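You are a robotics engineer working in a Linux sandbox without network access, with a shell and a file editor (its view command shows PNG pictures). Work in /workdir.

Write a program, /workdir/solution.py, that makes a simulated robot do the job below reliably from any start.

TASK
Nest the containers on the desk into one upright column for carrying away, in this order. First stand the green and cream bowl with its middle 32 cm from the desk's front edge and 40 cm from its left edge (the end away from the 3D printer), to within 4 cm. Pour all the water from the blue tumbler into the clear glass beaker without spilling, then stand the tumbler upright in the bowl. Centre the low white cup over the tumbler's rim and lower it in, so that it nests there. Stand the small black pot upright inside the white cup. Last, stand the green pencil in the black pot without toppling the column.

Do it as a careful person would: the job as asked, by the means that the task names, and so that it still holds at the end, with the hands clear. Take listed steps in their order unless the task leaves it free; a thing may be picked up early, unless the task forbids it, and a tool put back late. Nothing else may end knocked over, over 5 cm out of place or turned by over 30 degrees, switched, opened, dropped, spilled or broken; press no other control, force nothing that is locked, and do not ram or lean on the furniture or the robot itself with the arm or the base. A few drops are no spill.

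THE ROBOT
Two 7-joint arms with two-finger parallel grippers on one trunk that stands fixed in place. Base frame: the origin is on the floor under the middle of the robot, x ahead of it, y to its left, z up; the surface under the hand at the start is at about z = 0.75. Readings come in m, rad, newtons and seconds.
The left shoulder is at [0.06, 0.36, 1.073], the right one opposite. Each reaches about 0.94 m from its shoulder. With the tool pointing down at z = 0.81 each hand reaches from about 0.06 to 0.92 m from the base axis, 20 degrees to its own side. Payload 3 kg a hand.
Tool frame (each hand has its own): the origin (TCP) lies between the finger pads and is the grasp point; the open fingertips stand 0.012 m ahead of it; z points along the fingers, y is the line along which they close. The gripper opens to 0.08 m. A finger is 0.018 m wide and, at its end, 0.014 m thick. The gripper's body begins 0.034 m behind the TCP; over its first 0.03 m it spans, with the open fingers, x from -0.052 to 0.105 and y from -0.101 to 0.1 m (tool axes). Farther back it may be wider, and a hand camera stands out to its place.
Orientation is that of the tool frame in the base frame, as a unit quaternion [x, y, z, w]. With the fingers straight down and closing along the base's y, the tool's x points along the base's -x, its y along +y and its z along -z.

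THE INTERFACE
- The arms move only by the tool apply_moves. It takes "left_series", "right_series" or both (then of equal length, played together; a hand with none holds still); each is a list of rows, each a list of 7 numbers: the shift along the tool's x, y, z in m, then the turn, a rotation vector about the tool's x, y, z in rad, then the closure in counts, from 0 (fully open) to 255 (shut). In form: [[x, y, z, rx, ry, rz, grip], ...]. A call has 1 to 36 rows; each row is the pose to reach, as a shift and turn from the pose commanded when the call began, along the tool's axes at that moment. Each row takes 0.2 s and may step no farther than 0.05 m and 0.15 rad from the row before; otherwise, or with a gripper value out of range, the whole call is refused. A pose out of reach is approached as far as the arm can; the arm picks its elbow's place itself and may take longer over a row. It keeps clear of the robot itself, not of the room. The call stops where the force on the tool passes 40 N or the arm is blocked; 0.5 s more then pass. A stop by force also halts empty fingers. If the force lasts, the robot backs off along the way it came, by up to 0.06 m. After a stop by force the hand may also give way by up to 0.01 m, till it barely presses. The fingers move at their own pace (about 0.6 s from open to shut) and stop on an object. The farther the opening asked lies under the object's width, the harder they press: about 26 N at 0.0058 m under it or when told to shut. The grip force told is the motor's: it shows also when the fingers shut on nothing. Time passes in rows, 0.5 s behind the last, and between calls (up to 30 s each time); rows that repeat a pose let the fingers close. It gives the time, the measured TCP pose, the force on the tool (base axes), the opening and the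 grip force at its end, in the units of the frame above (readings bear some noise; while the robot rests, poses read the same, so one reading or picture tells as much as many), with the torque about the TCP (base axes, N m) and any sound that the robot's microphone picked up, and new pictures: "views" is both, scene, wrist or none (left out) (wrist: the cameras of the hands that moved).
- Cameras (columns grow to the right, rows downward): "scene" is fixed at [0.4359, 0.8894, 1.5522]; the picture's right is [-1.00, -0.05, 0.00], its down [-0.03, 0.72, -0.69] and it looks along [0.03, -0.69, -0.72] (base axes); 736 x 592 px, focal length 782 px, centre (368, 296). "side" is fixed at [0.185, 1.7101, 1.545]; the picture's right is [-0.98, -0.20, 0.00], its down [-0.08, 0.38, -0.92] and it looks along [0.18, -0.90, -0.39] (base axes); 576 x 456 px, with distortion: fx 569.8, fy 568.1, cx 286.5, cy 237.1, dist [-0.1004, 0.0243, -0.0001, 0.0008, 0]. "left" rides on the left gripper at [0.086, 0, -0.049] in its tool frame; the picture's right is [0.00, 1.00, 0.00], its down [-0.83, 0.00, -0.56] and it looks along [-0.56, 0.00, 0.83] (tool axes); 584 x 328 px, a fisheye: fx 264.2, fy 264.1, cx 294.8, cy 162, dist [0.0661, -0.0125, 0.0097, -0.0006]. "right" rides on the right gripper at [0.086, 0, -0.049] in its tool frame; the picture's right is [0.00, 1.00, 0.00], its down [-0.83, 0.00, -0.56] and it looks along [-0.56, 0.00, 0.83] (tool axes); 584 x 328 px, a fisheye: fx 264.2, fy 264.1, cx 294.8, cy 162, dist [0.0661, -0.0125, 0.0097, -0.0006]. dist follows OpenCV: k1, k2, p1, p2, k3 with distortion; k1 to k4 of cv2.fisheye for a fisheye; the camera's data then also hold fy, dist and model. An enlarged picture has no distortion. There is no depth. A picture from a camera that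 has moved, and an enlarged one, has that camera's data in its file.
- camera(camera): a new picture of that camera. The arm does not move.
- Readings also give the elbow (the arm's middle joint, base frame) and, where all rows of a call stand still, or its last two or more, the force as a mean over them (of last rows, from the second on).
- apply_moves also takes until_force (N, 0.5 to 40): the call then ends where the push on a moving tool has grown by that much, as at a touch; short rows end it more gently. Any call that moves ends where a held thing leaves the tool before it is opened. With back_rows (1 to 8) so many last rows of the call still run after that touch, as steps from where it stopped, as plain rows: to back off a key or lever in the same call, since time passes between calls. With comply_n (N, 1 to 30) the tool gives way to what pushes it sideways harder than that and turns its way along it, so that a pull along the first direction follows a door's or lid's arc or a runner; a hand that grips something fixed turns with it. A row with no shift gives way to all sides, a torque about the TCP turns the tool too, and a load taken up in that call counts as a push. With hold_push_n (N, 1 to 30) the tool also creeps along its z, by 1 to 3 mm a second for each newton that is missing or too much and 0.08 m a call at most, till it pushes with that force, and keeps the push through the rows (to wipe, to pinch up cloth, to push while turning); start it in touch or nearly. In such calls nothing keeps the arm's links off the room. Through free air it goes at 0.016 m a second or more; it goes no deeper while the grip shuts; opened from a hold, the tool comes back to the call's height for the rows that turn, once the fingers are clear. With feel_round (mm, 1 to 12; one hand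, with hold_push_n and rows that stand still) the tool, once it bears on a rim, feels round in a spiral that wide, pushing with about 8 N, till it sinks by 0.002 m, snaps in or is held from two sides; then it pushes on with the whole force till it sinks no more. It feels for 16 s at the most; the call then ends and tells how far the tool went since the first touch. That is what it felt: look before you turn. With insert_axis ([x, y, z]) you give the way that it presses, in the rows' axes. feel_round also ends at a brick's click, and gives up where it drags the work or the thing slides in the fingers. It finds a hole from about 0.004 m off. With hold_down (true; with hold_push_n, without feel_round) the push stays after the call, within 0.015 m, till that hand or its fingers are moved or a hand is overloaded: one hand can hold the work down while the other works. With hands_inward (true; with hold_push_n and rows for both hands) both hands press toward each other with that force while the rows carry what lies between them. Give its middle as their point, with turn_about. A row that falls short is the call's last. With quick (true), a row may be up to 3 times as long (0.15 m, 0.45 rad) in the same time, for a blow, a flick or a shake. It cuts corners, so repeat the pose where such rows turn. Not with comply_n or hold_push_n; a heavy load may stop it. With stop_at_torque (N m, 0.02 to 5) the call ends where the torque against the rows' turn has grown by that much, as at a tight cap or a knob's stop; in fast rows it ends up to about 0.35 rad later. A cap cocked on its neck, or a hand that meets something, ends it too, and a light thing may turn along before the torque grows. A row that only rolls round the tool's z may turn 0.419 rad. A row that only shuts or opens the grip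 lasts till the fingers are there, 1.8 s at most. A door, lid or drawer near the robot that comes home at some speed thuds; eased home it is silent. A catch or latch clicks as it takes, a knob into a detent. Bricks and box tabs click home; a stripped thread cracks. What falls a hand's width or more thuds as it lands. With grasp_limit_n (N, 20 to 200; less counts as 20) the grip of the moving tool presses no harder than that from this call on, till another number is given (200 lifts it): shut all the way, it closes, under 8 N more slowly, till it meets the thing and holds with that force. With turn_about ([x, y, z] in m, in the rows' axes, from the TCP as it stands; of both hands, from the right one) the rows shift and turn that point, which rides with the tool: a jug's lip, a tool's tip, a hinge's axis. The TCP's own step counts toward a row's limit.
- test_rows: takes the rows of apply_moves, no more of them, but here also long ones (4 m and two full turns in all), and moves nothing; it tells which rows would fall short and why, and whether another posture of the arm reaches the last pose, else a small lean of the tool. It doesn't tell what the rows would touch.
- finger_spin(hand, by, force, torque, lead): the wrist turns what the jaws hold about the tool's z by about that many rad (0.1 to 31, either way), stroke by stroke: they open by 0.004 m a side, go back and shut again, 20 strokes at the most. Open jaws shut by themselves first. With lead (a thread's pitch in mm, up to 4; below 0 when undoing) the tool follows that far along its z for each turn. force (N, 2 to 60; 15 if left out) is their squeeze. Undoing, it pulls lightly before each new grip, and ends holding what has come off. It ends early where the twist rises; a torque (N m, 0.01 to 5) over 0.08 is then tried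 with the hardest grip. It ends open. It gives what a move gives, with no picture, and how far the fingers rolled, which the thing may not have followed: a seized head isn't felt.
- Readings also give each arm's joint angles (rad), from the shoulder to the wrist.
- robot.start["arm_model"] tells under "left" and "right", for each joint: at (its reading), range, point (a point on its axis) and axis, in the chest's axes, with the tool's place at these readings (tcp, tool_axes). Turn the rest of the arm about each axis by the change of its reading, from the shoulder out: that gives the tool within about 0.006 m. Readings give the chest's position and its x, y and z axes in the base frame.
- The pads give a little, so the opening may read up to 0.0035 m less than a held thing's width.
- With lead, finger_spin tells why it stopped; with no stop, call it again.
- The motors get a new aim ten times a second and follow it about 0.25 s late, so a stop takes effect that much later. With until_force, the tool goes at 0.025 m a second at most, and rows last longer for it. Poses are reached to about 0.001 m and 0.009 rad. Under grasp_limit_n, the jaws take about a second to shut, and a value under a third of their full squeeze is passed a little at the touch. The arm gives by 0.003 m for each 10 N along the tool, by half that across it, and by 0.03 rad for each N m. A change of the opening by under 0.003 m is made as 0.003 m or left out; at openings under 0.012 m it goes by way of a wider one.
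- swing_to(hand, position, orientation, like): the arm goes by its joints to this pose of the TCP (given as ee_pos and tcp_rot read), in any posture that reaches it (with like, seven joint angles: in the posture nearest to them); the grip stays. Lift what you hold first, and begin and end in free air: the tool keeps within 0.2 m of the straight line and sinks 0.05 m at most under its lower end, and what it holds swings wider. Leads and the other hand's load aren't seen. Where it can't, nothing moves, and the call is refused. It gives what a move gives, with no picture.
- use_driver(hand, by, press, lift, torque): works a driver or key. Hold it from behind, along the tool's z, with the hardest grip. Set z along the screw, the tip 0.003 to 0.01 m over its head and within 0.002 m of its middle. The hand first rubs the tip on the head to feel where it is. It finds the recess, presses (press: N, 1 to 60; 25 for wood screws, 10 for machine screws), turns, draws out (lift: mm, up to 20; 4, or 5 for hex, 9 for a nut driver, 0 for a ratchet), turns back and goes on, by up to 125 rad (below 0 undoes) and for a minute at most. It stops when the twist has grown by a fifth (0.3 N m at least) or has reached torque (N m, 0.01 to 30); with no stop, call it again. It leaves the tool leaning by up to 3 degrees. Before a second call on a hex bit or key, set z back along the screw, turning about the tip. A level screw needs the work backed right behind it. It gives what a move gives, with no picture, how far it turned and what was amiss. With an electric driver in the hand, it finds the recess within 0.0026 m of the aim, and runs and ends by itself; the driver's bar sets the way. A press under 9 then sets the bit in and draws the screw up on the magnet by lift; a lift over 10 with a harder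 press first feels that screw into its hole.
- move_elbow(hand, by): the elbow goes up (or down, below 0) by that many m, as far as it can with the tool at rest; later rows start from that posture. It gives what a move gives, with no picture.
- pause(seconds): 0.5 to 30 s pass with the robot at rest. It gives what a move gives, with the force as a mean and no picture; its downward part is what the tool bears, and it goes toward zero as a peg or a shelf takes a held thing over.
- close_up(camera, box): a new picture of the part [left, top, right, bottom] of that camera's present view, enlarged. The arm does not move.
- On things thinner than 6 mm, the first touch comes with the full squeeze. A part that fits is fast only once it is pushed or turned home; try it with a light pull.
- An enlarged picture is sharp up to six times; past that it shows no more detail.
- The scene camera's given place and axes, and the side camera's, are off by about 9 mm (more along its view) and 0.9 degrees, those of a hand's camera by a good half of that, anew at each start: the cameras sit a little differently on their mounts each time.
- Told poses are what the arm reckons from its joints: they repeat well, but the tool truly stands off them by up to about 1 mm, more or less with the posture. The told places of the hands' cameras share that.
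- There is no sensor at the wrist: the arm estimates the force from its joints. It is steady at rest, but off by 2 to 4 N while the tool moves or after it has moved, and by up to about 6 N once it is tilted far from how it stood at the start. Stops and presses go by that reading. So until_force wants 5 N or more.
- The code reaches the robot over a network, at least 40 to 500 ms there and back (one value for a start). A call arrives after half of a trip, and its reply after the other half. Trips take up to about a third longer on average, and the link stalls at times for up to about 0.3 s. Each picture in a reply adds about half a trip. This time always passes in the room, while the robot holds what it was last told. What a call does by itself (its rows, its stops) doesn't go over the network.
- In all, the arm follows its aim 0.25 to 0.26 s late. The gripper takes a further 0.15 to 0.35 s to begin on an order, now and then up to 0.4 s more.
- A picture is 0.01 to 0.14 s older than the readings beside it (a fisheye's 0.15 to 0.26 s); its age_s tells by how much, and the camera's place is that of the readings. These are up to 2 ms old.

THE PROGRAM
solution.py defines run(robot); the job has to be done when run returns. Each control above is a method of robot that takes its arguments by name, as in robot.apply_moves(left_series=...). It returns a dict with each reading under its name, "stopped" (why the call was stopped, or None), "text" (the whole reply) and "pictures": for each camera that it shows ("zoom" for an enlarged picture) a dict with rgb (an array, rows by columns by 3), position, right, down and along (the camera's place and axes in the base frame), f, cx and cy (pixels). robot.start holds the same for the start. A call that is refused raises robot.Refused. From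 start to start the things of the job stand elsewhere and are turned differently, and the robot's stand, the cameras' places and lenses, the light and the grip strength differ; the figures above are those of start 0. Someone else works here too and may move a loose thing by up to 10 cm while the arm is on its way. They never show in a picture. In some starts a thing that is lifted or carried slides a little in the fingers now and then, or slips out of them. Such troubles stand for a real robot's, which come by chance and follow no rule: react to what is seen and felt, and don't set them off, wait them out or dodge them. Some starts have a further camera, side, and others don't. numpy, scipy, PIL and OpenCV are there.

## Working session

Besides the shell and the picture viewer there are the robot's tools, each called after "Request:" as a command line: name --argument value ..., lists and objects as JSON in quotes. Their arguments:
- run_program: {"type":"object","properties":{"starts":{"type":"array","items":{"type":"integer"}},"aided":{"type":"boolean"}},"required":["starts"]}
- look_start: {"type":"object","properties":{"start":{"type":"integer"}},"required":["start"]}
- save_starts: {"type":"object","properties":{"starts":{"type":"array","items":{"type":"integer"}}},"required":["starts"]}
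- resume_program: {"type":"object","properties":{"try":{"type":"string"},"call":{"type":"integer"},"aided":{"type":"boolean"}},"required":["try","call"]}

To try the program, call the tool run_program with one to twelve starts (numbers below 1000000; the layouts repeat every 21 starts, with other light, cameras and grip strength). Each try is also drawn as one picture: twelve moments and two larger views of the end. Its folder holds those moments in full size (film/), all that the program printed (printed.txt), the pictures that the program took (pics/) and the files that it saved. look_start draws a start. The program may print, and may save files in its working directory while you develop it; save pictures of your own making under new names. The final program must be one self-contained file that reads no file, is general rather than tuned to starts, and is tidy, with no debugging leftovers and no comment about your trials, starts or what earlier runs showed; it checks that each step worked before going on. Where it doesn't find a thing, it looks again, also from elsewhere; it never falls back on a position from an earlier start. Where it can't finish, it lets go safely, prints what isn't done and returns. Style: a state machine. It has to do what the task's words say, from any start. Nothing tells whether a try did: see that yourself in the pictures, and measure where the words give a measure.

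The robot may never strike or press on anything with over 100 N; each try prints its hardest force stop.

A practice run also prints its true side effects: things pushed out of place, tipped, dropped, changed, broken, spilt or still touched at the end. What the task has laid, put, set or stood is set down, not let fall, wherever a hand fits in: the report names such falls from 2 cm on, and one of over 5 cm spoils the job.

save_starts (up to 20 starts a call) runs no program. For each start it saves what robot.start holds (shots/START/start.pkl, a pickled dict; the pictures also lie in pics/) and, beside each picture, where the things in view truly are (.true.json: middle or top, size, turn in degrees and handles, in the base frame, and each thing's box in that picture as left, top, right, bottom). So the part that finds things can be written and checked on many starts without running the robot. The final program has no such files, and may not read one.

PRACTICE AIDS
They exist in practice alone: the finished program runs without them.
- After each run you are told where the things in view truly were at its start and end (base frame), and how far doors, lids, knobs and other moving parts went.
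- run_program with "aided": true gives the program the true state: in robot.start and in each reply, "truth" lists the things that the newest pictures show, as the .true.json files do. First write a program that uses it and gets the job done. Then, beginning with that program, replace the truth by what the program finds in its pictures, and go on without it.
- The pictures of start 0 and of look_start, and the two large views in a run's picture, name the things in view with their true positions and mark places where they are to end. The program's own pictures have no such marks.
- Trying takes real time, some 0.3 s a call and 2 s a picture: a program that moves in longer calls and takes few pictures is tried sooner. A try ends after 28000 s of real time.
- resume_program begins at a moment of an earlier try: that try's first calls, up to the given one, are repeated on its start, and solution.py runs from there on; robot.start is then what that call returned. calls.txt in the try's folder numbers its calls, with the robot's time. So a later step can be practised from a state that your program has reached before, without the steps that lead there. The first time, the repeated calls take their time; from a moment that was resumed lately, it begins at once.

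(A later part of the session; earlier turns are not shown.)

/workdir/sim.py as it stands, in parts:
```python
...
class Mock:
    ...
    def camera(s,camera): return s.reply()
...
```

View /workdir/runs/033_start6024/film.png

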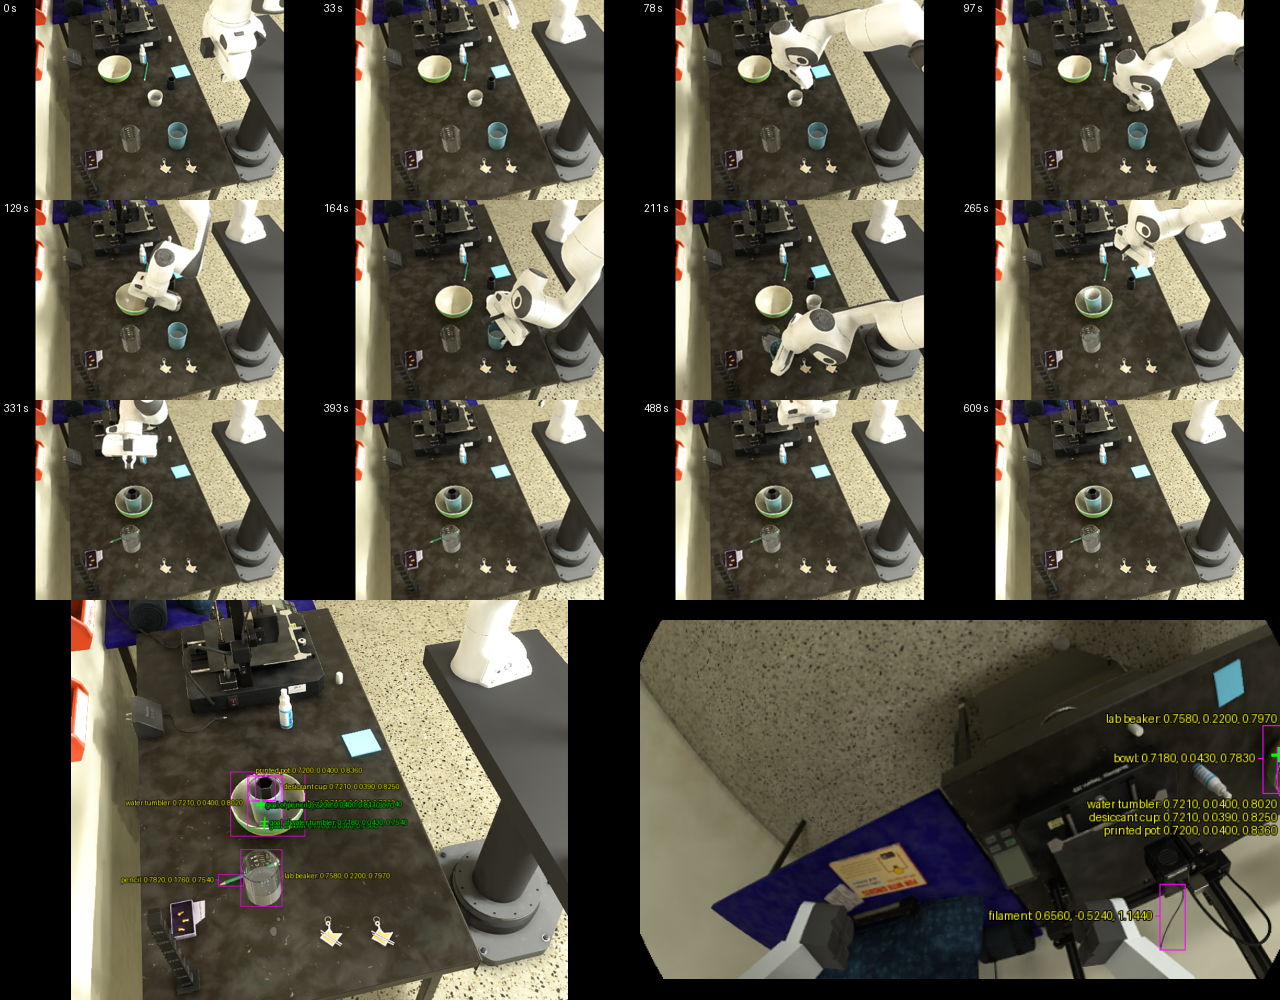

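```bash
cd /workdir && cat src/c_plan.py
```

```text
# --------------------------------------------------------------------------------------------
# Planning

YAWS = np.radians(np.arange(-255, 256, 15.0))
CARRY_HEIGHT = 0.02
HOVER = 0.10
LONGEST_LEG = 0.12
POUR_TILTS = np.radians(np.linspace(0, 104, 19))
DRY_POSES = 7
SWERVES = np.radians([0, -30, 30, -45, 45])
PALM_CLEARANCE = 0.0297
AHEAD_OF_PADS = 0.005
MOST_OFF_AXIS = np.radians(78)
TURN_COST = 0.25
LAYING_COST = 8.0


def poses_at(positions, yaw, pitch, roll=0.0):
    return np.column_stack([positions, *np.broadcast_arrays(yaw, pitch, roll)])


def tip_depth(pitch):
    """How far the lowest corner of the fingers lies under the tool's origin."""
    return FINGER_TIP * np.cos(pitch) + FINGER_HALF_WIDTH * np.abs(np.sin(pitch))


def grips(thing):
    """The tool poses from which a thing can be taken, and the opening to come with."""
    shape = thing.shape
    opening = min(2 * shape.rim_radius + 0.026, FULL_OPENING)
    if shape is PENCIL:
        poses = np.concatenate([righting_grips(lying, [0.035, 0.05]) for lying in (thing, thing.reversed())])
        return poses[poses[:, 4] < 0] if thing.stands else poses, opening  # a standing one is not to be seen end-on
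    if not thing.vertical:
        return np.concatenate([righting_grips(thing, [0.3 * shape.height]), lengthwise_grips(thing)]), FULL_OPENING
    if shape is BOWL:
        yaw, side = pose_grid(YAWS, [-1, 1])
        wall = thing.top + (shape.rim_radius - 0.004) * heading(yaw + side * np.pi / 2) - 0.015 * UP
        return poses_at(wall, yaw, 0.0, side * np.radians(12)), 0.04
    if shape is TUMBLER and thing.upright:
        yaw, pitch = pose_grid(YAWS, np.radians([-30, -42, -55]))
        ahead = np.interp(-pitch, np.radians([30, 42, 55]), [0.003, 0.004, 0.006])
        depth = (PALM_CLEARANCE + ahead + shape.rim_radius * np.sin(pitch)) / np.cos(pitch)
        poses = poses_at(thing.top - np.outer(depth, UP), yaw, pitch)
        return shifted(poses, -ahead[:, None] * frame(poses)[..., 2]), opening
    yaw, pitch = pose_grid(YAWS, np.radians(np.arange(-40, 41, 10) if thing.upright else [-40, -30, 30, 40]))
    upper_end, depth = thing.top if thing.upright else thing.foot, 0.0135 - tip_depth(pitch)
    pads = upper_end - np.outer(depth, UP) - 0.004 * np.sin(pitch)[:, None] * heading(yaw)
    return poses_at(pads, yaw, pitch), opening


def bearing_of(thing):
    return np.arctan2(thing.axis[1], thing.axis[0])


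def righting_grips(thing, depths):
    """Grips across a lying thing that lean toward its top, so that the hand can stand it up.
    They hold it the given depths from the top, or less if the palm would touch its rim."""
    half_turns, lean, depth = pose_grid(np.arange(-2, 3), np.radians([15, 25, 35, 45]), depths)
    off_axis = np.abs(np.arccos(thing.axis[2]) - lean)
    to_palm = PALM_CLEARANCE + AHEAD_OF_PADS - thing.shape.rim_radius * np.sin(off_axis)
    depth = np.minimum(depth, to_palm / np.abs(np.cos(off_axis)))
    pads = thing.top - np.outer(depth, thing.axis) + AHEAD_OF_PADS * leaning(lean, bearing_of(thing) + 0 * lean)
    pads[:, 2] = np.maximum(pads[:, 2], DESK_Z + 0.0007 + tip_depth(lean))
    poses = poses_at(pads, bearing_of(thing) + np.pi * half_turns, np.where(half_turns % 2, lean, -lean))
    return poses[(np.abs(poses[:, 3]) <= YAWS[-1]) & (off_axis < MOST_OFF_AXIS)]


def lengthwise_grips(thing):
    """Grips on the two ends of a lying thing, for taking it out of a tight place."""
    half_turns, pitch = pose_grid(np.arange(-2, 2) + 0.5, np.radians([-30, -15, 0, 15, 30]))
    yaw = bearing_of(thing) + np.pi * half_turns
    poses = poses_at(thing.middle + (thing.shape.foot_radius - 0.002) * leaning(-pitch, yaw), yaw, pitch)
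    return poses[(np.abs(yaw) <= YAWS[-1]) & (thing.shape is not TUMBLER) & (abs(thing.axis[2]) < 0.2)]


def first_lift(thing):
    """How far a thing is lifted before it is carried off.  A standing pencil has to clear the pot."""
    return CARRY_HEIGHT + (POT.height if thing.shape is PENCIL and thing.stands else 0)


def as_held(thing, pose):
    """The thing in tool axes.  Of a pencil, the end toward the hand counts as the top."""
    held = thing.in_tool(pose)
    return held.reversed() if thing.shape is PENCIL and held.axis[2] > 0 else held


def can_stand(held):
    """Whether the hand is on the side of a held thing's top."""
    return held.axis[2] < -0.15


def standing_poses(held, foot, yaws):
    """The tool poses at which a held thing stands upright on a point, or else lies on it."""
    up = held.axis if can_stand(held) else unit(held.axis[2] * held.axis - [0, 0, 1])
    underside = held.foot if can_stand(held) else held.middle - held.shape.rim_radius * up
    poses = poses_at(np.zeros((len(yaws), 3)), yaws, *tilt_of(up))
    return shifted(poses, foot - frame(poses) @ underside)


def pouring_paths(held, beaker, yaws, swerve):
    """For each yaw, the poses that tip the held tumbler with its lip over the beaker.
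    The water leaves on the camera's side, `swerve` off the middle between the fingers."""
    stages = np.radians([0, 30, 45, 60, 90])
    short_of_middle = np.interp(POUR_TILTS, stages, [0.054, 0.021, 0.014, 0.012, 0.012])
    over_rim = np.interp(POUR_TILTS, stages, [CARRY_HEIGHT + 0.003, 0.040, 0.034, 0.027, 0.021])
    over_rim += 0.008 * np.sin(swerve) ** 2 * np.sin(POUR_TILTS)
    toward = heading(np.pi + swerve)
    upright = frame([0, 0, 0, 0, *tilt_of(held.axis)])
    lip = held.top + TUMBLER.rim_radius * toward @ upright
    path = np.array([pose_from(over * UP - short * toward - axes @ lip, axes, 0.0) for short, over, axes
                     in zip(short_of_middle, over_rim, turn(np.cross(UP, toward), POUR_TILTS) @ upright)])
    positions = beaker.top + path[:, :3] @ np.swapaxes(turn(UP, yaws), 1, 2)
    return np.concatenate([positions, path[:, 3:] + np.multiply.outer(yaws, [1, 0, 0])[:, None]], 2)


def legs(way, level):
    """A way cut into short legs for as long as it keeps to the level, and one more for the rest."""
    low = np.argmin(np.append(way[:, 2] < level + 0.008, False))
    length = np.linalg.norm(np.diff(way[:low, :3], axis=0), axis=1).sum()
    return [leg for leg in (*np.array_split(way[:low], int(length / LONGEST_LEG) + 1), way[low:]) if len(leg)]


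def strain(gap, slack):
    """The cost of passing obstacles by `gap` metres and joint limits by `slack` radians."""
    cost = 0.02 / np.clip(gap, 1e-3, 0.05) + 0.3 / np.clip(slack, 1e-3, 0.8)
    return np.where((gap > 0.003) & (slack > 0.06), cost, np.inf)


class Planner:
    """Chooses grips, placings and ways that keep the arm in reach and clear of the room."""

    def __init__(self, room):
        self.room = room

    def path_costs(self, arm, paths, gap):
        """The cost of each path, given the gap that the hand has along it."""
        costs = np.full(len(paths), np.inf)
        clear = gap > 0.003
        if clear.any():
            postures, slack = arm.trace_afresh(paths[clear])
            link_gap = self.room.gap(arm.links(postures)).min(1)
            costs[clear] = strain(np.minimum(gap[clear], 0.4 * link_gap), slack.min(1))
        return costs

    def grip_costs(self, arm, thing):
        poses, opening = grips(thing)
        paths = raised(poses[:, None], np.array([0, 0.03, 0.06, HOVER]))
        gap = self.room.gap(carried(paths, np.concatenate([HAND, fingers(opening)])), [thing.shape])
        gap = np.minimum(gap, height_over_desk(carried(paths, HAND))).min(1)
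        return poses, self.path_costs(arm, paths, gap) + (poses[:, 4] ** 2 * 1.5 if thing.upright else 0)

    def standing_costs(self, arm, held, foot):
        """For each yaw, the cost of lowering the held thing onto `foot` and leaving it."""
        paths = raised(standing_poses(held, foot, YAWS)[:, None], np.array([0, 0.04, 0.085]))
        skip = [held.shape]
        tips = fingers(min(2 * held.shape.rim_radius + 0.02, FULL_OPENING))
        gap = np.minimum(self.room.gap(carried(paths, HAND), skip),
                         self.room.gap(carried(paths, tips), skip + self.room.stacked))
        gap = np.minimum(gap, height_over_desk(carried(paths, HAND))).min(1)
        return self.path_costs(arm, paths, gap) + (0 if can_stand(held) else LAYING_COST)

    def pours(self, arm, held):
        """All paths for pouring, swerve by swerve and yaw by yaw, and their costs."""
        paths = np.concatenate([pouring_paths(held, self.room.things[BEAKER], YAWS, swerve) for swerve in SWERVES])
        hand = carried(paths[:, ::2], np.concatenate([HAND, fingers(2 * TUMBLER.rim_radius)]))
        tumbler = carried(paths[:, ::2], held.spheres())
        gap = np.minimum(self.room.gap(hand, [TUMBLER]), self.room.gap(tumbler, [TUMBLER, BEAKER])).min(1)
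        over_desk = self.room.within_desk(tumbler[:, 0, 0, :3], TUMBLER.foot_radius)
        costs = self.path_costs(arm, paths[:, ::2], gap) + np.where(over_desk, 0, 1.5)
        return paths, costs + np.repeat(SWERVES ** 2, len(YAWS))

    def pouring_costs(self, arm, held):
        """For each yaw, the cost of the best way to pour."""
        return self.pours(arm, held)[1].reshape(len(SWERVES), -1).min(0)

    def best_grip(self, arms, thing, stages):
        """The arm and pose for taking a thing, such that all later stages can be done too.
        A stage is a function of the arm and the held thing that gives a cost for each yaw."""
        best, choice = np.inf, None
        turning = TURN_COST * np.abs(YAWS[:, None] - YAWS)
        for arm in arms:
            poses, costs = self.grip_costs(arm, thing)
            outlook = {}
            for index in np.argsort(costs):
                pose = poses[index]
                cost = costs[index] + 0.4 * TURN_COST * abs(pose[3] - arm.pose[3])
                if cost + 0.75 * len(stages) >= best:
                    continue
                held = as_held(thing, pose)
                key = (*np.round(held.foot, 2), *np.round(held.axis, 1))
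                if key not in outlook:
                    outlook[key] = np.zeros(len(YAWS))
                    for stage in reversed(stages):
                        outlook[key] = stage(arm, held) + (outlook[key] + turning).min(1)
                cost += (outlook[key] + TURN_COST * np.abs(YAWS - pose[3])).min()
                if cost < best:
                    best, choice = cost, (arm, pose)
        if choice is None:
            raise Setback(f"no arm has a clear grip on the {thing.shape.name}")
        return choice

    @staticmethod
    def ranked(arm, goals, costs, purpose):
        """The indices of the goals that can be used, the easiest first."""
        total = costs + TURN_COST * np.abs(goals[:, 3] - arm.pose[3])
        order = np.argsort(total)[:np.isfinite(total).sum()]
        if not len(order):
            raise Setback(f"the {arm.side} arm has no clear way to {purpose}")
        return order

    @staticmethod
    def tracks(start, goal):
        """Level tracks from start to goal: the straight one and others that bow to the side."""
        part = np.linspace(0, 1, 41)
        line = np.linspace(start, goal, len(part))
        along = unit((goal - start) * [1, 1, 0, 0, 0, 0] + [1e-6, 0, 0, 0, 0, 0])[:3]
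        bows = [np.zeros_like(part)]
        for peak in (0.15, 0.5, 0.85):
            bump = np.interp(part, [0, max(peak - 0.15, 0.12), min(peak + 0.15, 0.88), 1], [0, 1, 1, 0])
            bows += [width * side * bump for width in (0.03, 0.06, 0.10, 0.16) for side in (-1, 1)]
        return shifted(line, np.multiply.outer(bows, np.cross(UP, along)))

    def way(self, arm, goal):
        """Waypoints to a goal, or None.  A held thing stays low and goes round what it can."""
        start, held = arm.pose, arm.held
        spheres = np.concatenate([HAND, fingers(max(arm.width, FULL_OPENING * (1 - arm.closure / SHUT)))]
                                 + ([held.spheres()] if held else []))
        skip = [held.shape] if held else []
        paths = self.tracks(start, goal)
        steps = np.diff(paths, axis=1)
        strides = np.linalg.norm(steps[..., :2], axis=2) + 0.08 * np.linalg.norm(steps[..., 3:], axis=2)
        gone = np.pad(np.cumsum(strides, 1), ((0, 0), (1, 0)))
        left = gone[:, -1:] - gone
        widest = 0.02 if held else 0.04
        first, last = np.clip(self.room.gap(carried(np.array([start, goal]), spheres), skip) - 0.001, 0.002, widest)
        margin = np.minimum(np.minimum(first + 0.2 * gone, last + 0.2 * left), widest)

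        body = carried(paths, spheres)
        lowest = paths[..., 2] - height_over_desk(body) + CARRY_HEIGHT if held else paths[..., 2]
        need = np.maximum(lowest, paths[..., 2] + self.room.lift_needed(body, margin, skip))
        need[:, 0], need[:, -1] = np.maximum(need[:, 0], start[2]), np.maximum(need[:, -1], goal[2])
        need = ndimage.maximum_filter1d(need, 3, axis=1)
        paths[..., 2] = (need[:, None, :] - 1.5 * np.abs(gone[:, :, None] - gone[:, None, :])).max(2)

        climb = paths[..., 2] - lowest
        costs = gone[:, -1] + np.abs(np.diff(paths[..., 2])).sum(1)
        if held:
            off_desk = ~self.room.within_desk(paths[..., :3] + frame(paths) @ held.middle, 0.02)
            costs += ((20 * climb + 10 * off_desk)[:, 1:] * strides).sum(1)
        paths = np.concatenate([np.linspace(np.broadcast_to(start, paths[:, 0].shape), paths[:, 0], 3, axis=1)[:, 1:],
                                paths[:, 1:], np.broadcast_to(goal, paths[:, :1].shape)], 1)
        postures, slack = arm.trace(paths, arm.read("joint angles"))
        gap, link_gap = self.room.gap(carried(paths, spheres), skip), self.room.gap(arm.links(postures))
        usable = ((gap[:, 2:-1] > 0.001).all(1) & (slack[:, 2:] > 0.02).all(1)
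                  & (link_gap.min(1) > np.minimum(link_gap[:, 0] - 0.003, 0.01)))
        return paths[np.argmin(np.where(usable, costs, np.inf))] if usable.any() else None
```

```bash
cd /workdir && python - <<'E'
from PIL import Image
import glob
fs=[f'runs/033_start6024/pics/{n}_left.png' for n in (152,154,156,159)]
W=Image.new('RGB',(2*876,2*492))
for i,f in enumerate(fs): W.paste(Image.open(f).convert('RGB').resize((876,492),Image.LANCZOS),(876*(i%2),492*(i//2)))
W.save('o.png')
E
head -c 600 runs/033_start6024/calls.txt; grep -n "class Arm" -A175 src/a_base.py
```

```text
1 5.7 s apply_moves
2 7.8 s apply_moves
3 8.0 s camera
4 10.0 s apply_moves
5 10.2 s camera
6 14.3 s apply_moves
7 14.5 s camera
8 18.6 s apply_moves
9 18.8 s camera
10 26.6 s apply_moves
11 30.8 s apply_moves
12 33.1 s apply_moves
13 33.3 s camera
14 35.3 s apply_moves
15 35.6 s camera
16 39.6 s apply_moves
17 39.8 s camera
18 43.7 s apply_moves
19 44.0 s camera
20 67.1 s apply_moves
21 72.3 s apply_moves
22 78.0 s apply_moves
23 78.2 s camera
24 80.3 s apply_moves
25 80.5 s camera
26 82.0 s apply_moves
27 84.4 s apply_moves
28 84.6 s camera
29 86.5 s apply_moves
30 86.7 s camera
31 88.5 s ap377:class Arm:
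378-    """One arm: its kinematics, its moves, what it holds (a Thing in tool axes) and the view of that as taken.
379-    It waits at `rest`, beside the robot; the way from there to the desk leads through `gate`."""
380-
381-    MOST_ROWS = 36
382-    EASY_POSTURE = np.array([0.3, 0.1, 0.0, 2.0, 0.0, 1.25, 0.3])
383-
384-    def __init__(self, link, side):
385-        self.link, self.side = link, side
386-        self.outward = 1 if side == "left" else -1
387-        model = link.readings["arm_model"][side]
388-        chest = np.array(link.readings["chest position"])
389-        self.zero = np.array(model["at"])
390-        self.low, self.high = np.array(model["range"]).T
391-        self.points = np.array(model["point"]) + chest
392-        self.axes = unit(model["axis"])
393-        self.tcp = np.array(model["tcp"]) + chest
394-        self.tool_axes = np.array(model["tool_axes"]).T
395-        self.rest = np.array([0.24, 0.62 * self.outward, 1.17, 0.5 * self.outward, 0, 0])
396-        self.gate = np.array([0.33, 0.12 + 0.24 * self.outward, 1.17, 0, 0, 0])
397-        self.yaw = 0.0
398-        self.closure = 0
399-        self.held = None
400-        self.as_taken = None
401-
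402-    def read(self, name):
403-        return np.array(self.link.readings[f"{self.side}_{name}"], float)
404-
405-    @property
406-    def pose(self):
407-        return pose_from(self.read("ee_pos"), Rotation.from_quat(self.read("tcp_rot")).as_matrix(), self.yaw)
408-
409-    @property
410-    def width(self):
411-        return float(self.read("width"))
412-
413-    @property
414-    def parked(self):
415-        return np.linalg.norm(self.pose[:3] - self.rest[:3]) < 0.02
416-
417-    def forward(self, joints):
418-        """The tool's place and axes, and every joint's point and axis, for many postures."""
419-        rotation, offset = np.broadcast_to(np.eye(3), (len(joints), 3, 3)), 0.0
420-        points, axes = [], []
421-        for point, axis, angle in zip(self.points, self.axes, (joints - self.zero).T):
422-            points.append(rotation @ point + offset)
423-            axes.append(rotation @ axis)
424-            rotation = rotation @ turn(axis, angle)
425-            offset = points[-1] - rotation @ point
426-        return rotation @ self.tcp + offset, rotation @ self.tool_axes, np.stack(points, 1), np.stack(axes, 1)
427-
428-    def step_toward(self, joints, position, axes, elbow_pull=0.0):
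429-        """One damped least-squares step that keeps off the joint limits, as the robot's own do."""
430-        tcp, tool, points, joint_axes = self.forward(joints)
431-        twist = np.cross(tool, axes, axis=1).sum(2) / 2
432-        error = np.concatenate([position - tcp, 0.3 * twist], 1)
433-        jacobian = np.swapaxes(np.concatenate([np.cross(joint_axes, tcp[:, None] - points), 0.3 * joint_axes], 2), 1, 2)
434-        wish = 0.5 * (np.clip(joints, self.low + 0.25, self.high - 0.25) - joints)
435-        wish[:, 2] -= elbow_pull * joints[:, 2]
436-        rest = error - (jacobian @ wish[..., None])[..., 0]
437-        square = jacobian @ np.swapaxes(jacobian, 1, 2) + 2e-4 * np.eye(6)
438-        change = wish + (np.swapaxes(jacobian, 1, 2) @ np.linalg.solve(square, rest[..., None]))[..., 0]
439-        change /= np.maximum(1, np.abs(change).max(1, keepdims=True) / 0.5)
440-        return np.clip(joints + change, self.low, self.high), np.linalg.norm(error, axis=1)
441-
442-    def trace(self, paths, joints, elbow_pull=0.0):
443-        """Follow many paths from the given joints.  Gives the joints and the room that is left
444-        at each pose: the least angle to a joint limit or a stretched elbow, 0 if out of reach."""
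445-        joints = np.broadcast_to(joints, (len(paths), 7))
446-        postures, slack = [], []
447-        for poses, axes in zip(np.swapaxes(paths, 0, 1), np.swapaxes(frame(paths), 0, 1)):
448-            for _ in range(3):
449-                joints, miss = self.step_toward(joints, poses[:, :3], axes, elbow_pull)
450-            room = np.minimum(np.minimum(joints - self.low, self.high - joints).min(1), joints[:, 3] - 0.6)
451-            postures.append(joints)
452-            slack.append(np.where(miss < 0.006, np.maximum(room, 0), 0))
453-        return np.stack(postures, 1), np.stack(slack, 1)
454-
455-    def trace_afresh(self, paths):
456-        """As `trace`, with each path reached from an easy posture."""
457-        tcp, tool, _, _ = self.forward(self.EASY_POSTURE[None])
458-        lead = np.linspace(np.broadcast_to(pose_from(tcp[0], tool[0], 0.0), paths[:, 0].shape), paths[:, 0], 8, axis=1)
459-        postures, slack = self.trace(np.concatenate([lead[:, 1:], paths], 1), self.EASY_POSTURE, 0.01)
460-        return postures[:, 7:], slack[:, 7:]
461-
462-    def links(self, joints):
463-        """Spheres around the wrist joint, the forearm and the elbow."""
464-        _, _, points, axes = self.forward(joints.reshape(-1, 7))
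465-        wrist, elbow = points[:, 5], points[:, 3]
466-        centres = [wrist + offset * axes[:, 5] for offset in (-0.055, 0, 0.055)]
467-        centres += [wrist + part * (elbow - wrist) for part in (0.25, 0.5, 0.75, 1)]
468-        radii = np.broadcast_to([[0.058], [0.058], [0.058], [0.085], [0.075], [0.075], [0.09]], (len(wrist), 7, 1))
469-        return np.concatenate([np.stack(centres, 1), radii], 2).reshape(joints.shape[:-1] + (7, 4))
470-
471-    def rows(self, poses):
472-        """The poses as rows for the robot: shifts and turns from where the tool is."""
473-        here = self.pose
474-        axes = frame(here)
475-        turns = Rotation.from_matrix(axes.T @ frame(poses)).as_rotvec()
476-        for before, now in zip(turns, turns[1:]):
477-            other = now - 2 * np.pi * unit(now)
478-            if np.linalg.norm(other - before) < np.linalg.norm(now - before):
479-                now[:] = other
480-        return [[*shift, *rotation, self.closure]
481-                for shift, rotation in zip(((poses[:, :3] - here[:3]) @ axes).tolist(), turns.tolist())]
482-
483-    def play(self, poses, **options):
484-        """One call of apply_moves.  Gives the reason why it stopped early, or None."""
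485-        reply = self.link.call("apply_moves", **{f"{self.side}_series": self.rows(poses)}, **options)
486-        self.yaw = poses[np.argmin(np.linalg.norm(poses[:, :3] - self.read("ee_pos"), axis=1)), 3] \
487-            if reply["stopped"] else poses[-1, 3]
488-        return reply["stopped"]
489-
490-    def glide(self, waypoints, pace, **options):
491-        """Go smoothly through the waypoints.  Gives the reason for an early stop, or None."""
492-        path = np.vstack([self.pose, waypoints])
493-        steps = np.diff(path, axis=0)
494-        effort = np.maximum(np.linalg.norm(steps[:, :3], axis=1) / pace.step,
495-                            np.linalg.norm(steps[:, 3:], axis=1) / pace.angle)
496-        along = np.concatenate([[0], np.cumsum(effort + 1e-9)])
497-        legs = int(np.ceil(along[-1] / (self.MOST_ROWS - pace.ramp - 2)))
498-        index = np.arange(int(np.ceil(along[-1] / legs)) + pace.ramp)
499-        speed = np.minimum(np.minimum(index + 1, index[::-1] + 1) / (pace.ramp + 1), 1)
500-        progress = np.append(np.cumsum(speed) / speed.sum(), 1)
501-        for leg in range(legs):
502-            marks = (leg + progress) * along[-1] / legs
503-            stop = self.play(np.stack([np.interp(marks, along, column) for column in path.T], 1), **options)
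504-            if stop:
505-                return stop
506-        return None
507-
508-    def go(self, waypoints, pace, **options):
509-        """As `glide`, where any stop or shortfall is a setback."""
510-        stop = self.glide(waypoints, pace, **options)
511-        if stop:
512-            raise Setback(f"the {self.side} arm stopped: {stop}")
513-        miss = self.pose - np.atleast_2d(waypoints)[-1]
514-        if np.linalg.norm(miss[:3]) > 0.008 or np.linalg.norm(miss[3:]) > 0.06:
515-            raise Setback(f"the {self.side} arm fell short of its pose")
516-
517-    def aim_opening(self, opening):
518-        """Set the opening that the fingers take during the next move."""
519-        self.closure = int(round(SHUT * np.clip(1 - opening / FULL_OPENING, 0, 1)))
520-
521-    def set_opening(self, opening):
522-        self.aim_opening(opening)
523-        self.play(np.tile(self.pose, (3, 1)))
```

View /workdir/o.png

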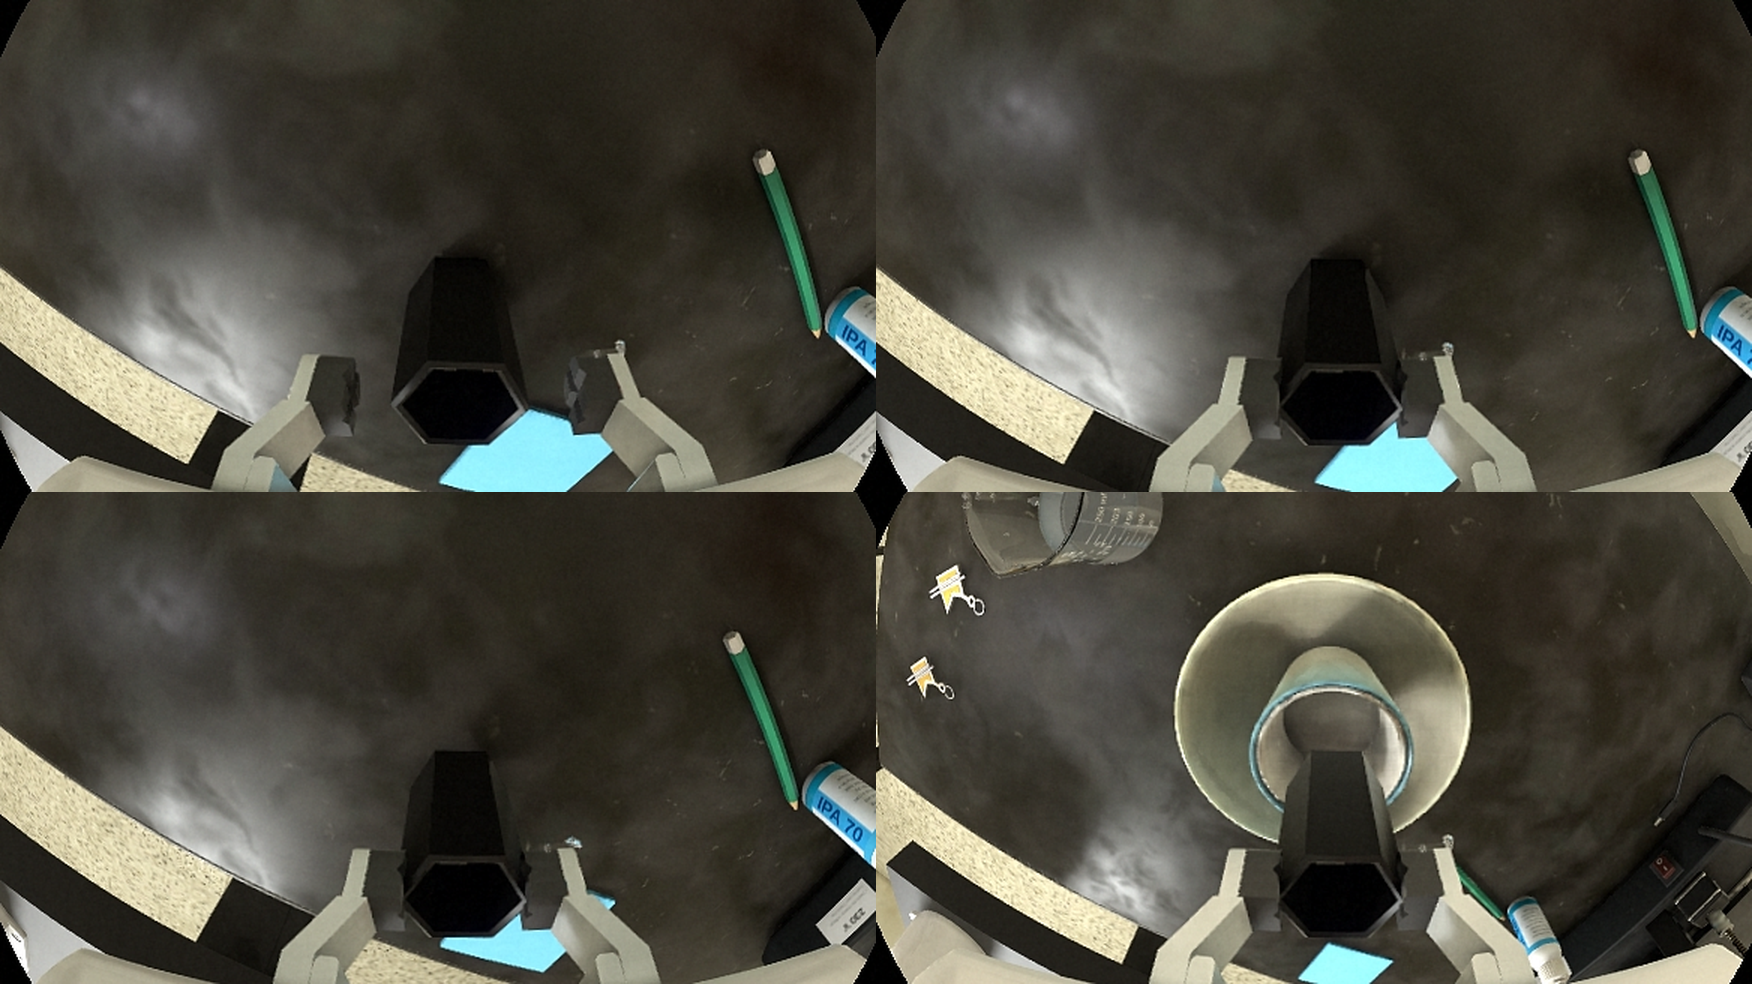

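```bash
cd /workdir && python - <<'E'
from PIL import Image
import glob
fs=[f'runs/033_start6024/pics/{n}_right.png' for n in (175,178,180,182)]
W=Image.new('RGB',(2*876,2*492))
for i,f in enumerate(fs): W.paste(Image.open(f).convert('RGB').resize((876,492),Image.LANCZOS),(876*(i%2),492*(i//2)))
W.save('o.png')
E
ls runs/033_start6024/pics | sed -n '105,125p' | tr '\n' ' '
```

```text
165_left.json 165_left.png 170_right.json 170_right.png 172_right.json 172_right.png 175_right.json 175_right.png 178_right.json 178_right.png 180_right.json 180_right.png 182_right.json 182_right.png 192_left.json 192_left.png 194_left.json 194_left.png 197_left.json 197_left.png 199_left.json 
```

View /workdir/o.png

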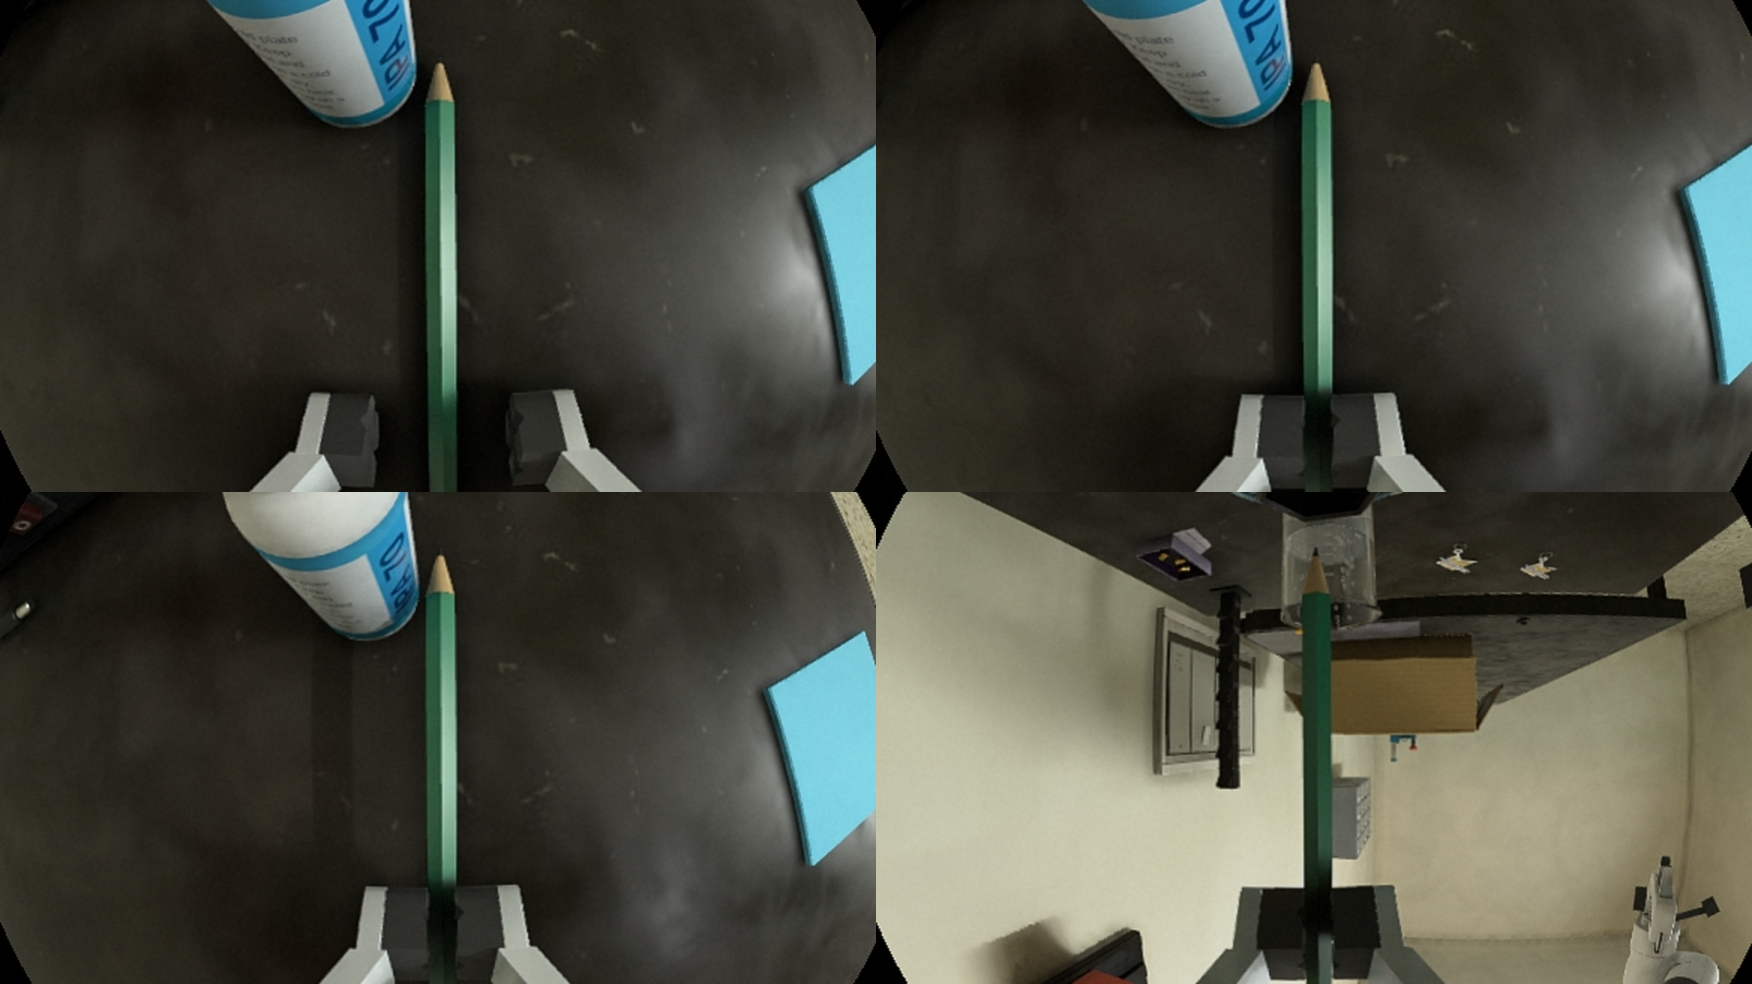

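```bash
cd /workdir && cat > solution.py <<'E'
def show(r):
    print(r["text"][:900])
    for t in r.get("truth", []):
        if any(k in str(t.get("name", t)) for k in ("pencil", "printed pot")):
            print(t)
def run(robot):
    show(robot.start)
    r = robot.camera(camera="scene"); show(r)
    r = robot.camera(camera="right")
    robot.close_up(camera="scene", box=[300, 120, 520, 340])
E
```

```text
(no output)
```

Request:
resume_program --try "033_start6024" --call 153 --aided true

```text
start 6024: the program ran to its end; ended at 326 s after 3 calls; force stops 0; side effects: pencil is still touched; picture: runs/034_start6024/film.png
truly, at the start (base frame, m): bowl middle [0.773, -0.176, 0.783], turned -170.0 degrees; black desk top top [0.7, 0.07, 0.75], turned -90.0 degrees; water tumbler middle [0.586, 0.251, 0.798], turned 151.0 degrees; lab beaker middle [0.758, 0.22, 0.797], turned 3.0 degrees; bowl top [0.773, -0.176, 0.754], turned -170.0 degrees; desiccant cup middle [0.623, 0.024, 0.773], turned -16.0 degrees; printed pot middle [0.534, -0.043, 0.779], turned -153.0 degrees; silica cup top [0.623, 0.024, 0.754], turned -16.0 degrees; pencil middle [0.627, -0.174, 0.754], turned -108.0 degrees; tool stand top [0.534, -0.043, 0.754], turned -153.0 degrees; print head lead middle [0.666, -0.359, 1.046]; filament middle [0.656, -0.524, 1.144]; spray button middle [0.628, -0.24, 0.858], slid to -0.0 (shut 0.0, open 0.004); gantry end stop middle [0.713, -0.324, 0.886], slid to -0.0 (shut 0.0, open 0.002); print head middle [0.638, -0.428, 0.925], slid to 0.0 (shut 0.0, open 0.17); printer gantry middle [0.69, -0.458, 0.941], slid to -0.0 (shut 0.0, open 0.2)
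truly, at the end (base frame, m): bowl middle [0.718, 0.043, 0.783], turned -145.0 degrees; black desk top top [0.7, 0.07, 0.75], turned -90.0 degrees; water tumbler middle [0.721, 0.04, 0.802], turned 101.0 degrees; lab beaker middle [0.758, 0.22, 0.797], turned 3.0 degrees; bowl top [0.718, 0.043, 0.754], turned -145.0 degrees; desiccant cup middle [0.721, 0.039, 0.825], turned -27.0 degrees; printed pot middle [0.72, 0.04, 0.836], turned -151.0 degrees; silica cup top [0.721, 0.039, 0.807], turned -27.0 degrees; pencil middle [0.72, 0.04, 0.941], turned -138.0 degrees; tool stand top [0.72, 0.039, 0.811], turned -151.0 degrees; spray button middle [0.628, -0.24, 0.858], slid to -0.0 (shut 0.0, open 0.004); spray bottle middle [0.628, -0.24, 0.798], turned -142.0 degrees; gantry end stop middle [0.713, -0.324, 0.886], slid to -0.0 (shut 0.0, open 0.002); brass nozzle middle [0.923, 0.236, 0.757], turned -65.0 degrees; gantry lead middle [0.811, -0.318, 0.896]; brass nozzle middle [0.915, 0.253, 0.757], turned -90.0 degrees
truly, parts that move: spray button slides from 0 (shut) to 4 (open) mm: -0 at the start, -0 to -0 on the way, -0 at the end; gantry end stop slides from 0 (shut) to 2 (open) mm: -0 at the start, -0 to -0 on the way, -0 at the end; print head slides from 0 (shut) to 170 (open) mm: 0 at the start, 0 to 0 on the way, 0 at the end; printer gantry slides from 0 (shut) to 200 (open) mm: -0 at the start, -0 to -0 on the way, -0 at the end; printer power switch turns from -12 (shut) to 12 (open) degrees: -12 at the start, -12 to -12 on the way, -12 at the end
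clock: 324.8
left_ee_pos: [0.2403, 0.6206, 1.1694]
left_tcp_rot: [-0.244, 0.97, -0.001, 0.001]
left_force: [-0.1, 1.8, 0.3]
left_torque: [-0.2, 0.05, 0.06]
left_width: 0.0505
left_grip_force: 0.0
left_joint angles: [-0.565, -0.822, -0.291, 2.505, -0.211, 1.438, -0.246]
left_elbow: [-0.1031, 0.285, 1.3461]
right_ee_pos: [0.717, 0.0273, 0.9714]
right_tcp_rot: [-0.539, 0.706, 0.277, 0.366]
right_force: [-1.4, -1.6, 2.5]
right_torque: [-0.1, -0.16, 0.11]
right_width: 0.0067
right_grip_force: 28.0
right_joint angles: [-0.065, 0.696, 0.661, 1.688, 0.951, 0.408, -1.766]
right_elbow: [0.3149, -0.326, 1.274]
right joints allow a turn about the tool's z of: [3.84, -3.142]
chest position: [0.0001, -0.0002, 1.0729]
chest axes: [[1.0, 0.0, 0.0], [0.0, 1.0, 0.0], [0.0, 0.0, 1.0]]
{'name': 'printed pot', 'centre': [0.72, 0.04, 0.836], 'size': [0.038, 0.038, 0.058], 'yaw': -151.0, 'tilt': 0, 'foot_top_z': [0.807, 0.865]}
{'name': 'pencil', 'centre': [0.72, 0.04, 0.941], 'size': [0.127, 0.007, 0.008], 'yaw': -141.0, 'tilt': 90, 'foot_top_z': [0.878, 1.004]}
taken
{'name': 'printed pot', 'centre': [0.72, 0.04, 0.836], 'size': [0.038, 0.038, 0.058], 'yaw': -151.0, 'tilt': 0, 'foot_top_z': [0.807, 0.865]}
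{'name': 'pencil', 'centre': [0.72, 0.04, 0.941], 'size': [0.127, 0.007, 0.008], 'yaw': -139.0, 'tilt': 90, 'foot_top_z': [0.878, 1.004]}
```

Request:
resume_program --try "033_start6024" --call 154 --aided true

```text
start 6024: the program ran to its end; ended at 330 s after 3 calls; force stops 0; side effects: pencil is still touched; picture: runs/035_start6024/film.png
truly, at the start (base frame, m): bowl middle [0.773, -0.176, 0.783], turned -170.0 degrees; black desk top top [0.7, 0.07, 0.75], turned -90.0 degrees; water tumbler middle [0.586, 0.251, 0.798], turned 151.0 degrees; lab beaker middle [0.758, 0.22, 0.797], turned 3.0 degrees; bowl top [0.773, -0.176, 0.754], turned -170.0 degrees; desiccant cup middle [0.623, 0.024, 0.773], turned -16.0 degrees; printed pot middle [0.534, -0.043, 0.779], turned -153.0 degrees; silica cup top [0.623, 0.024, 0.754], turned -16.0 degrees; pencil middle [0.627, -0.174, 0.754], turned -108.0 degrees; tool stand top [0.534, -0.043, 0.754], turned -153.0 degrees; print head lead middle [0.666, -0.359, 1.046]; filament middle [0.656, -0.524, 1.144]; spray button middle [0.628, -0.24, 0.858], slid to -0.0 (shut 0.0, open 0.004); gantry end stop middle [0.713, -0.324, 0.886], slid to -0.0 (shut 0.0, open 0.002); print head middle [0.638, -0.428, 0.925], slid to 0.0 (shut 0.0, open 0.17); printer gantry middle [0.69, -0.458, 0.941], slid to -0.0 (shut 0.0, open 0.2)
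truly, at the end (base frame, m): bowl middle [0.718, 0.043, 0.783], turned -145.0 degrees; black desk top top [0.7, 0.07, 0.75], turned -90.0 degrees; water tumbler middle [0.721, 0.04, 0.801], turned 101.0 degrees; lab beaker middle [0.758, 0.22, 0.797], turned 3.0 degrees; bowl top [0.718, 0.043, 0.754], turned -145.0 degrees; desiccant cup middle [0.721, 0.039, 0.825], turned -27.0 degrees; printed pot middle [0.72, 0.04, 0.835], turned -151.0 degrees; silica cup top [0.722, 0.039, 0.806], turned -27.0 degrees; pencil middle [0.721, 0.04, 0.874], turned -113.0 degrees; tool stand top [0.72, 0.039, 0.81], turned -151.0 degrees; spray button middle [0.628, -0.24, 0.858], slid to -0.0 (shut 0.0, open 0.004); spray bottle middle [0.628, -0.24, 0.798], turned -142.0 degrees; brass nozzle middle [0.923, 0.236, 0.757], turned -65.0 degrees; brass nozzle middle [0.915, 0.253, 0.757], turned -90.0 degrees; nozzle packet middle [0.909, 0.25, 0.757], turned -90.0 degrees; sticky note middle [0.462, -0.134, 0.754], its own corners [[0.421, -0.1, 0.753], [0.427, -0.175, 0.753], [0.502, -0.169, 0.754], [0.496, -0.094, 0.754]], 100% lying open
truly, parts that move: spray button slides from 0 (shut) to 4 (open) mm: -0 at the start, -0 to -0 on the way, -0 at the end; gantry end stop slides from 0 (shut) to 2 (open) mm: -0 at the start, -0 to -0 on the way, -0 at the end; print head slides from 0 (shut) to 170 (open) mm: 0 at the start, 0 to 0 on the way, 0 at the end; printer gantry slides from 0 (shut) to 200 (open) mm: -0 at the start, -0 to -0 on the way, -0 at the end
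clock: 328.7
left_ee_pos: [0.2401, 0.6207, 1.1694]
left_tcp_rot: [-0.244, 0.97, 0.0, 0.002]
left_force: [-0.1, 1.8, 0.5]
left_torque: [-0.2, 0.04, 0.06]
left_width: 0.0505
left_grip_force: 0.0
left_joint angles: [-0.565, -0.822, -0.291, 2.505, -0.211, 1.438, -0.246]
left_elbow: [-0.1031, 0.285, 1.3461]
right_ee_pos: [0.7185, 0.0278, 0.904]
right_tcp_rot: [-0.54, 0.706, 0.275, 0.366]
right_force: [-1.1, -0.2, 6.6]
right_torque: [-0.09, -0.13, 0.13]
right_width: 0.0067
right_grip_force: 28.0
right_joint angles: [-0.066, 0.84, 0.682, 1.651, 0.969, 0.34, -1.883]
right_elbow: [0.3409, -0.326, 1.236]
right joints allow a turn about the tool's z of: [4.014, -3.142]
chest position: [0.0, -0.0002, 1.0729]
chest axes: [[1.0, 0.0, 0.0002], [0.0, 1.0, 0.0], [-0.0002, 0.0, 1.0]]
{'name': 'printed pot', 'centre': [0.72, 0.04, 0.835], 'size': [0.038, 0.038, 0.058], 'yaw': -151.0, 'tilt': 0, 'foot_top_z': [0.806, 0.865]}
{'name': 'pencil', 'centre': [0.721, 0.04, 0.874], 'size': [0.127, 0.007, 0.008], 'yaw': -115.0, 'tilt': 90, 'foot_top_z': [0.81, 0.937]}
taken
{'name': 'printed pot', 'centre': [0.72, 0.04, 0.835], 'size': [0.038, 0.038, 0.058], 'yaw': -151.0, 'tilt': 0, 'foot_top_z': [0.806, 0.865]}
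{'name': 'pencil', 'centre': [0.721, 0.04, 0.874], 'size': [0.127, 0.007, 0.008], 'yaw': -114.0, 'tilt': 90, 'foot_top_z': [0.81, 0.937]}
```

```bash
cd /workdir && cp solution_032.py solution.py; ls -d runs/03[4-9]*; ls runs/034*/pics runs/035*/pics | tail -20
```

```text
runs/034_start6024
runs/035_start6024
runs/034_start6024/pics:
185_scene.json
185_scene.png
186_right.json
186_right.png
187_zoom.json
187_zoom.png

runs/035_start6024/pics:
187_scene.json
187_scene.png
188_right.json
188_right.png
189_zoom.json
189_zoom.png
```

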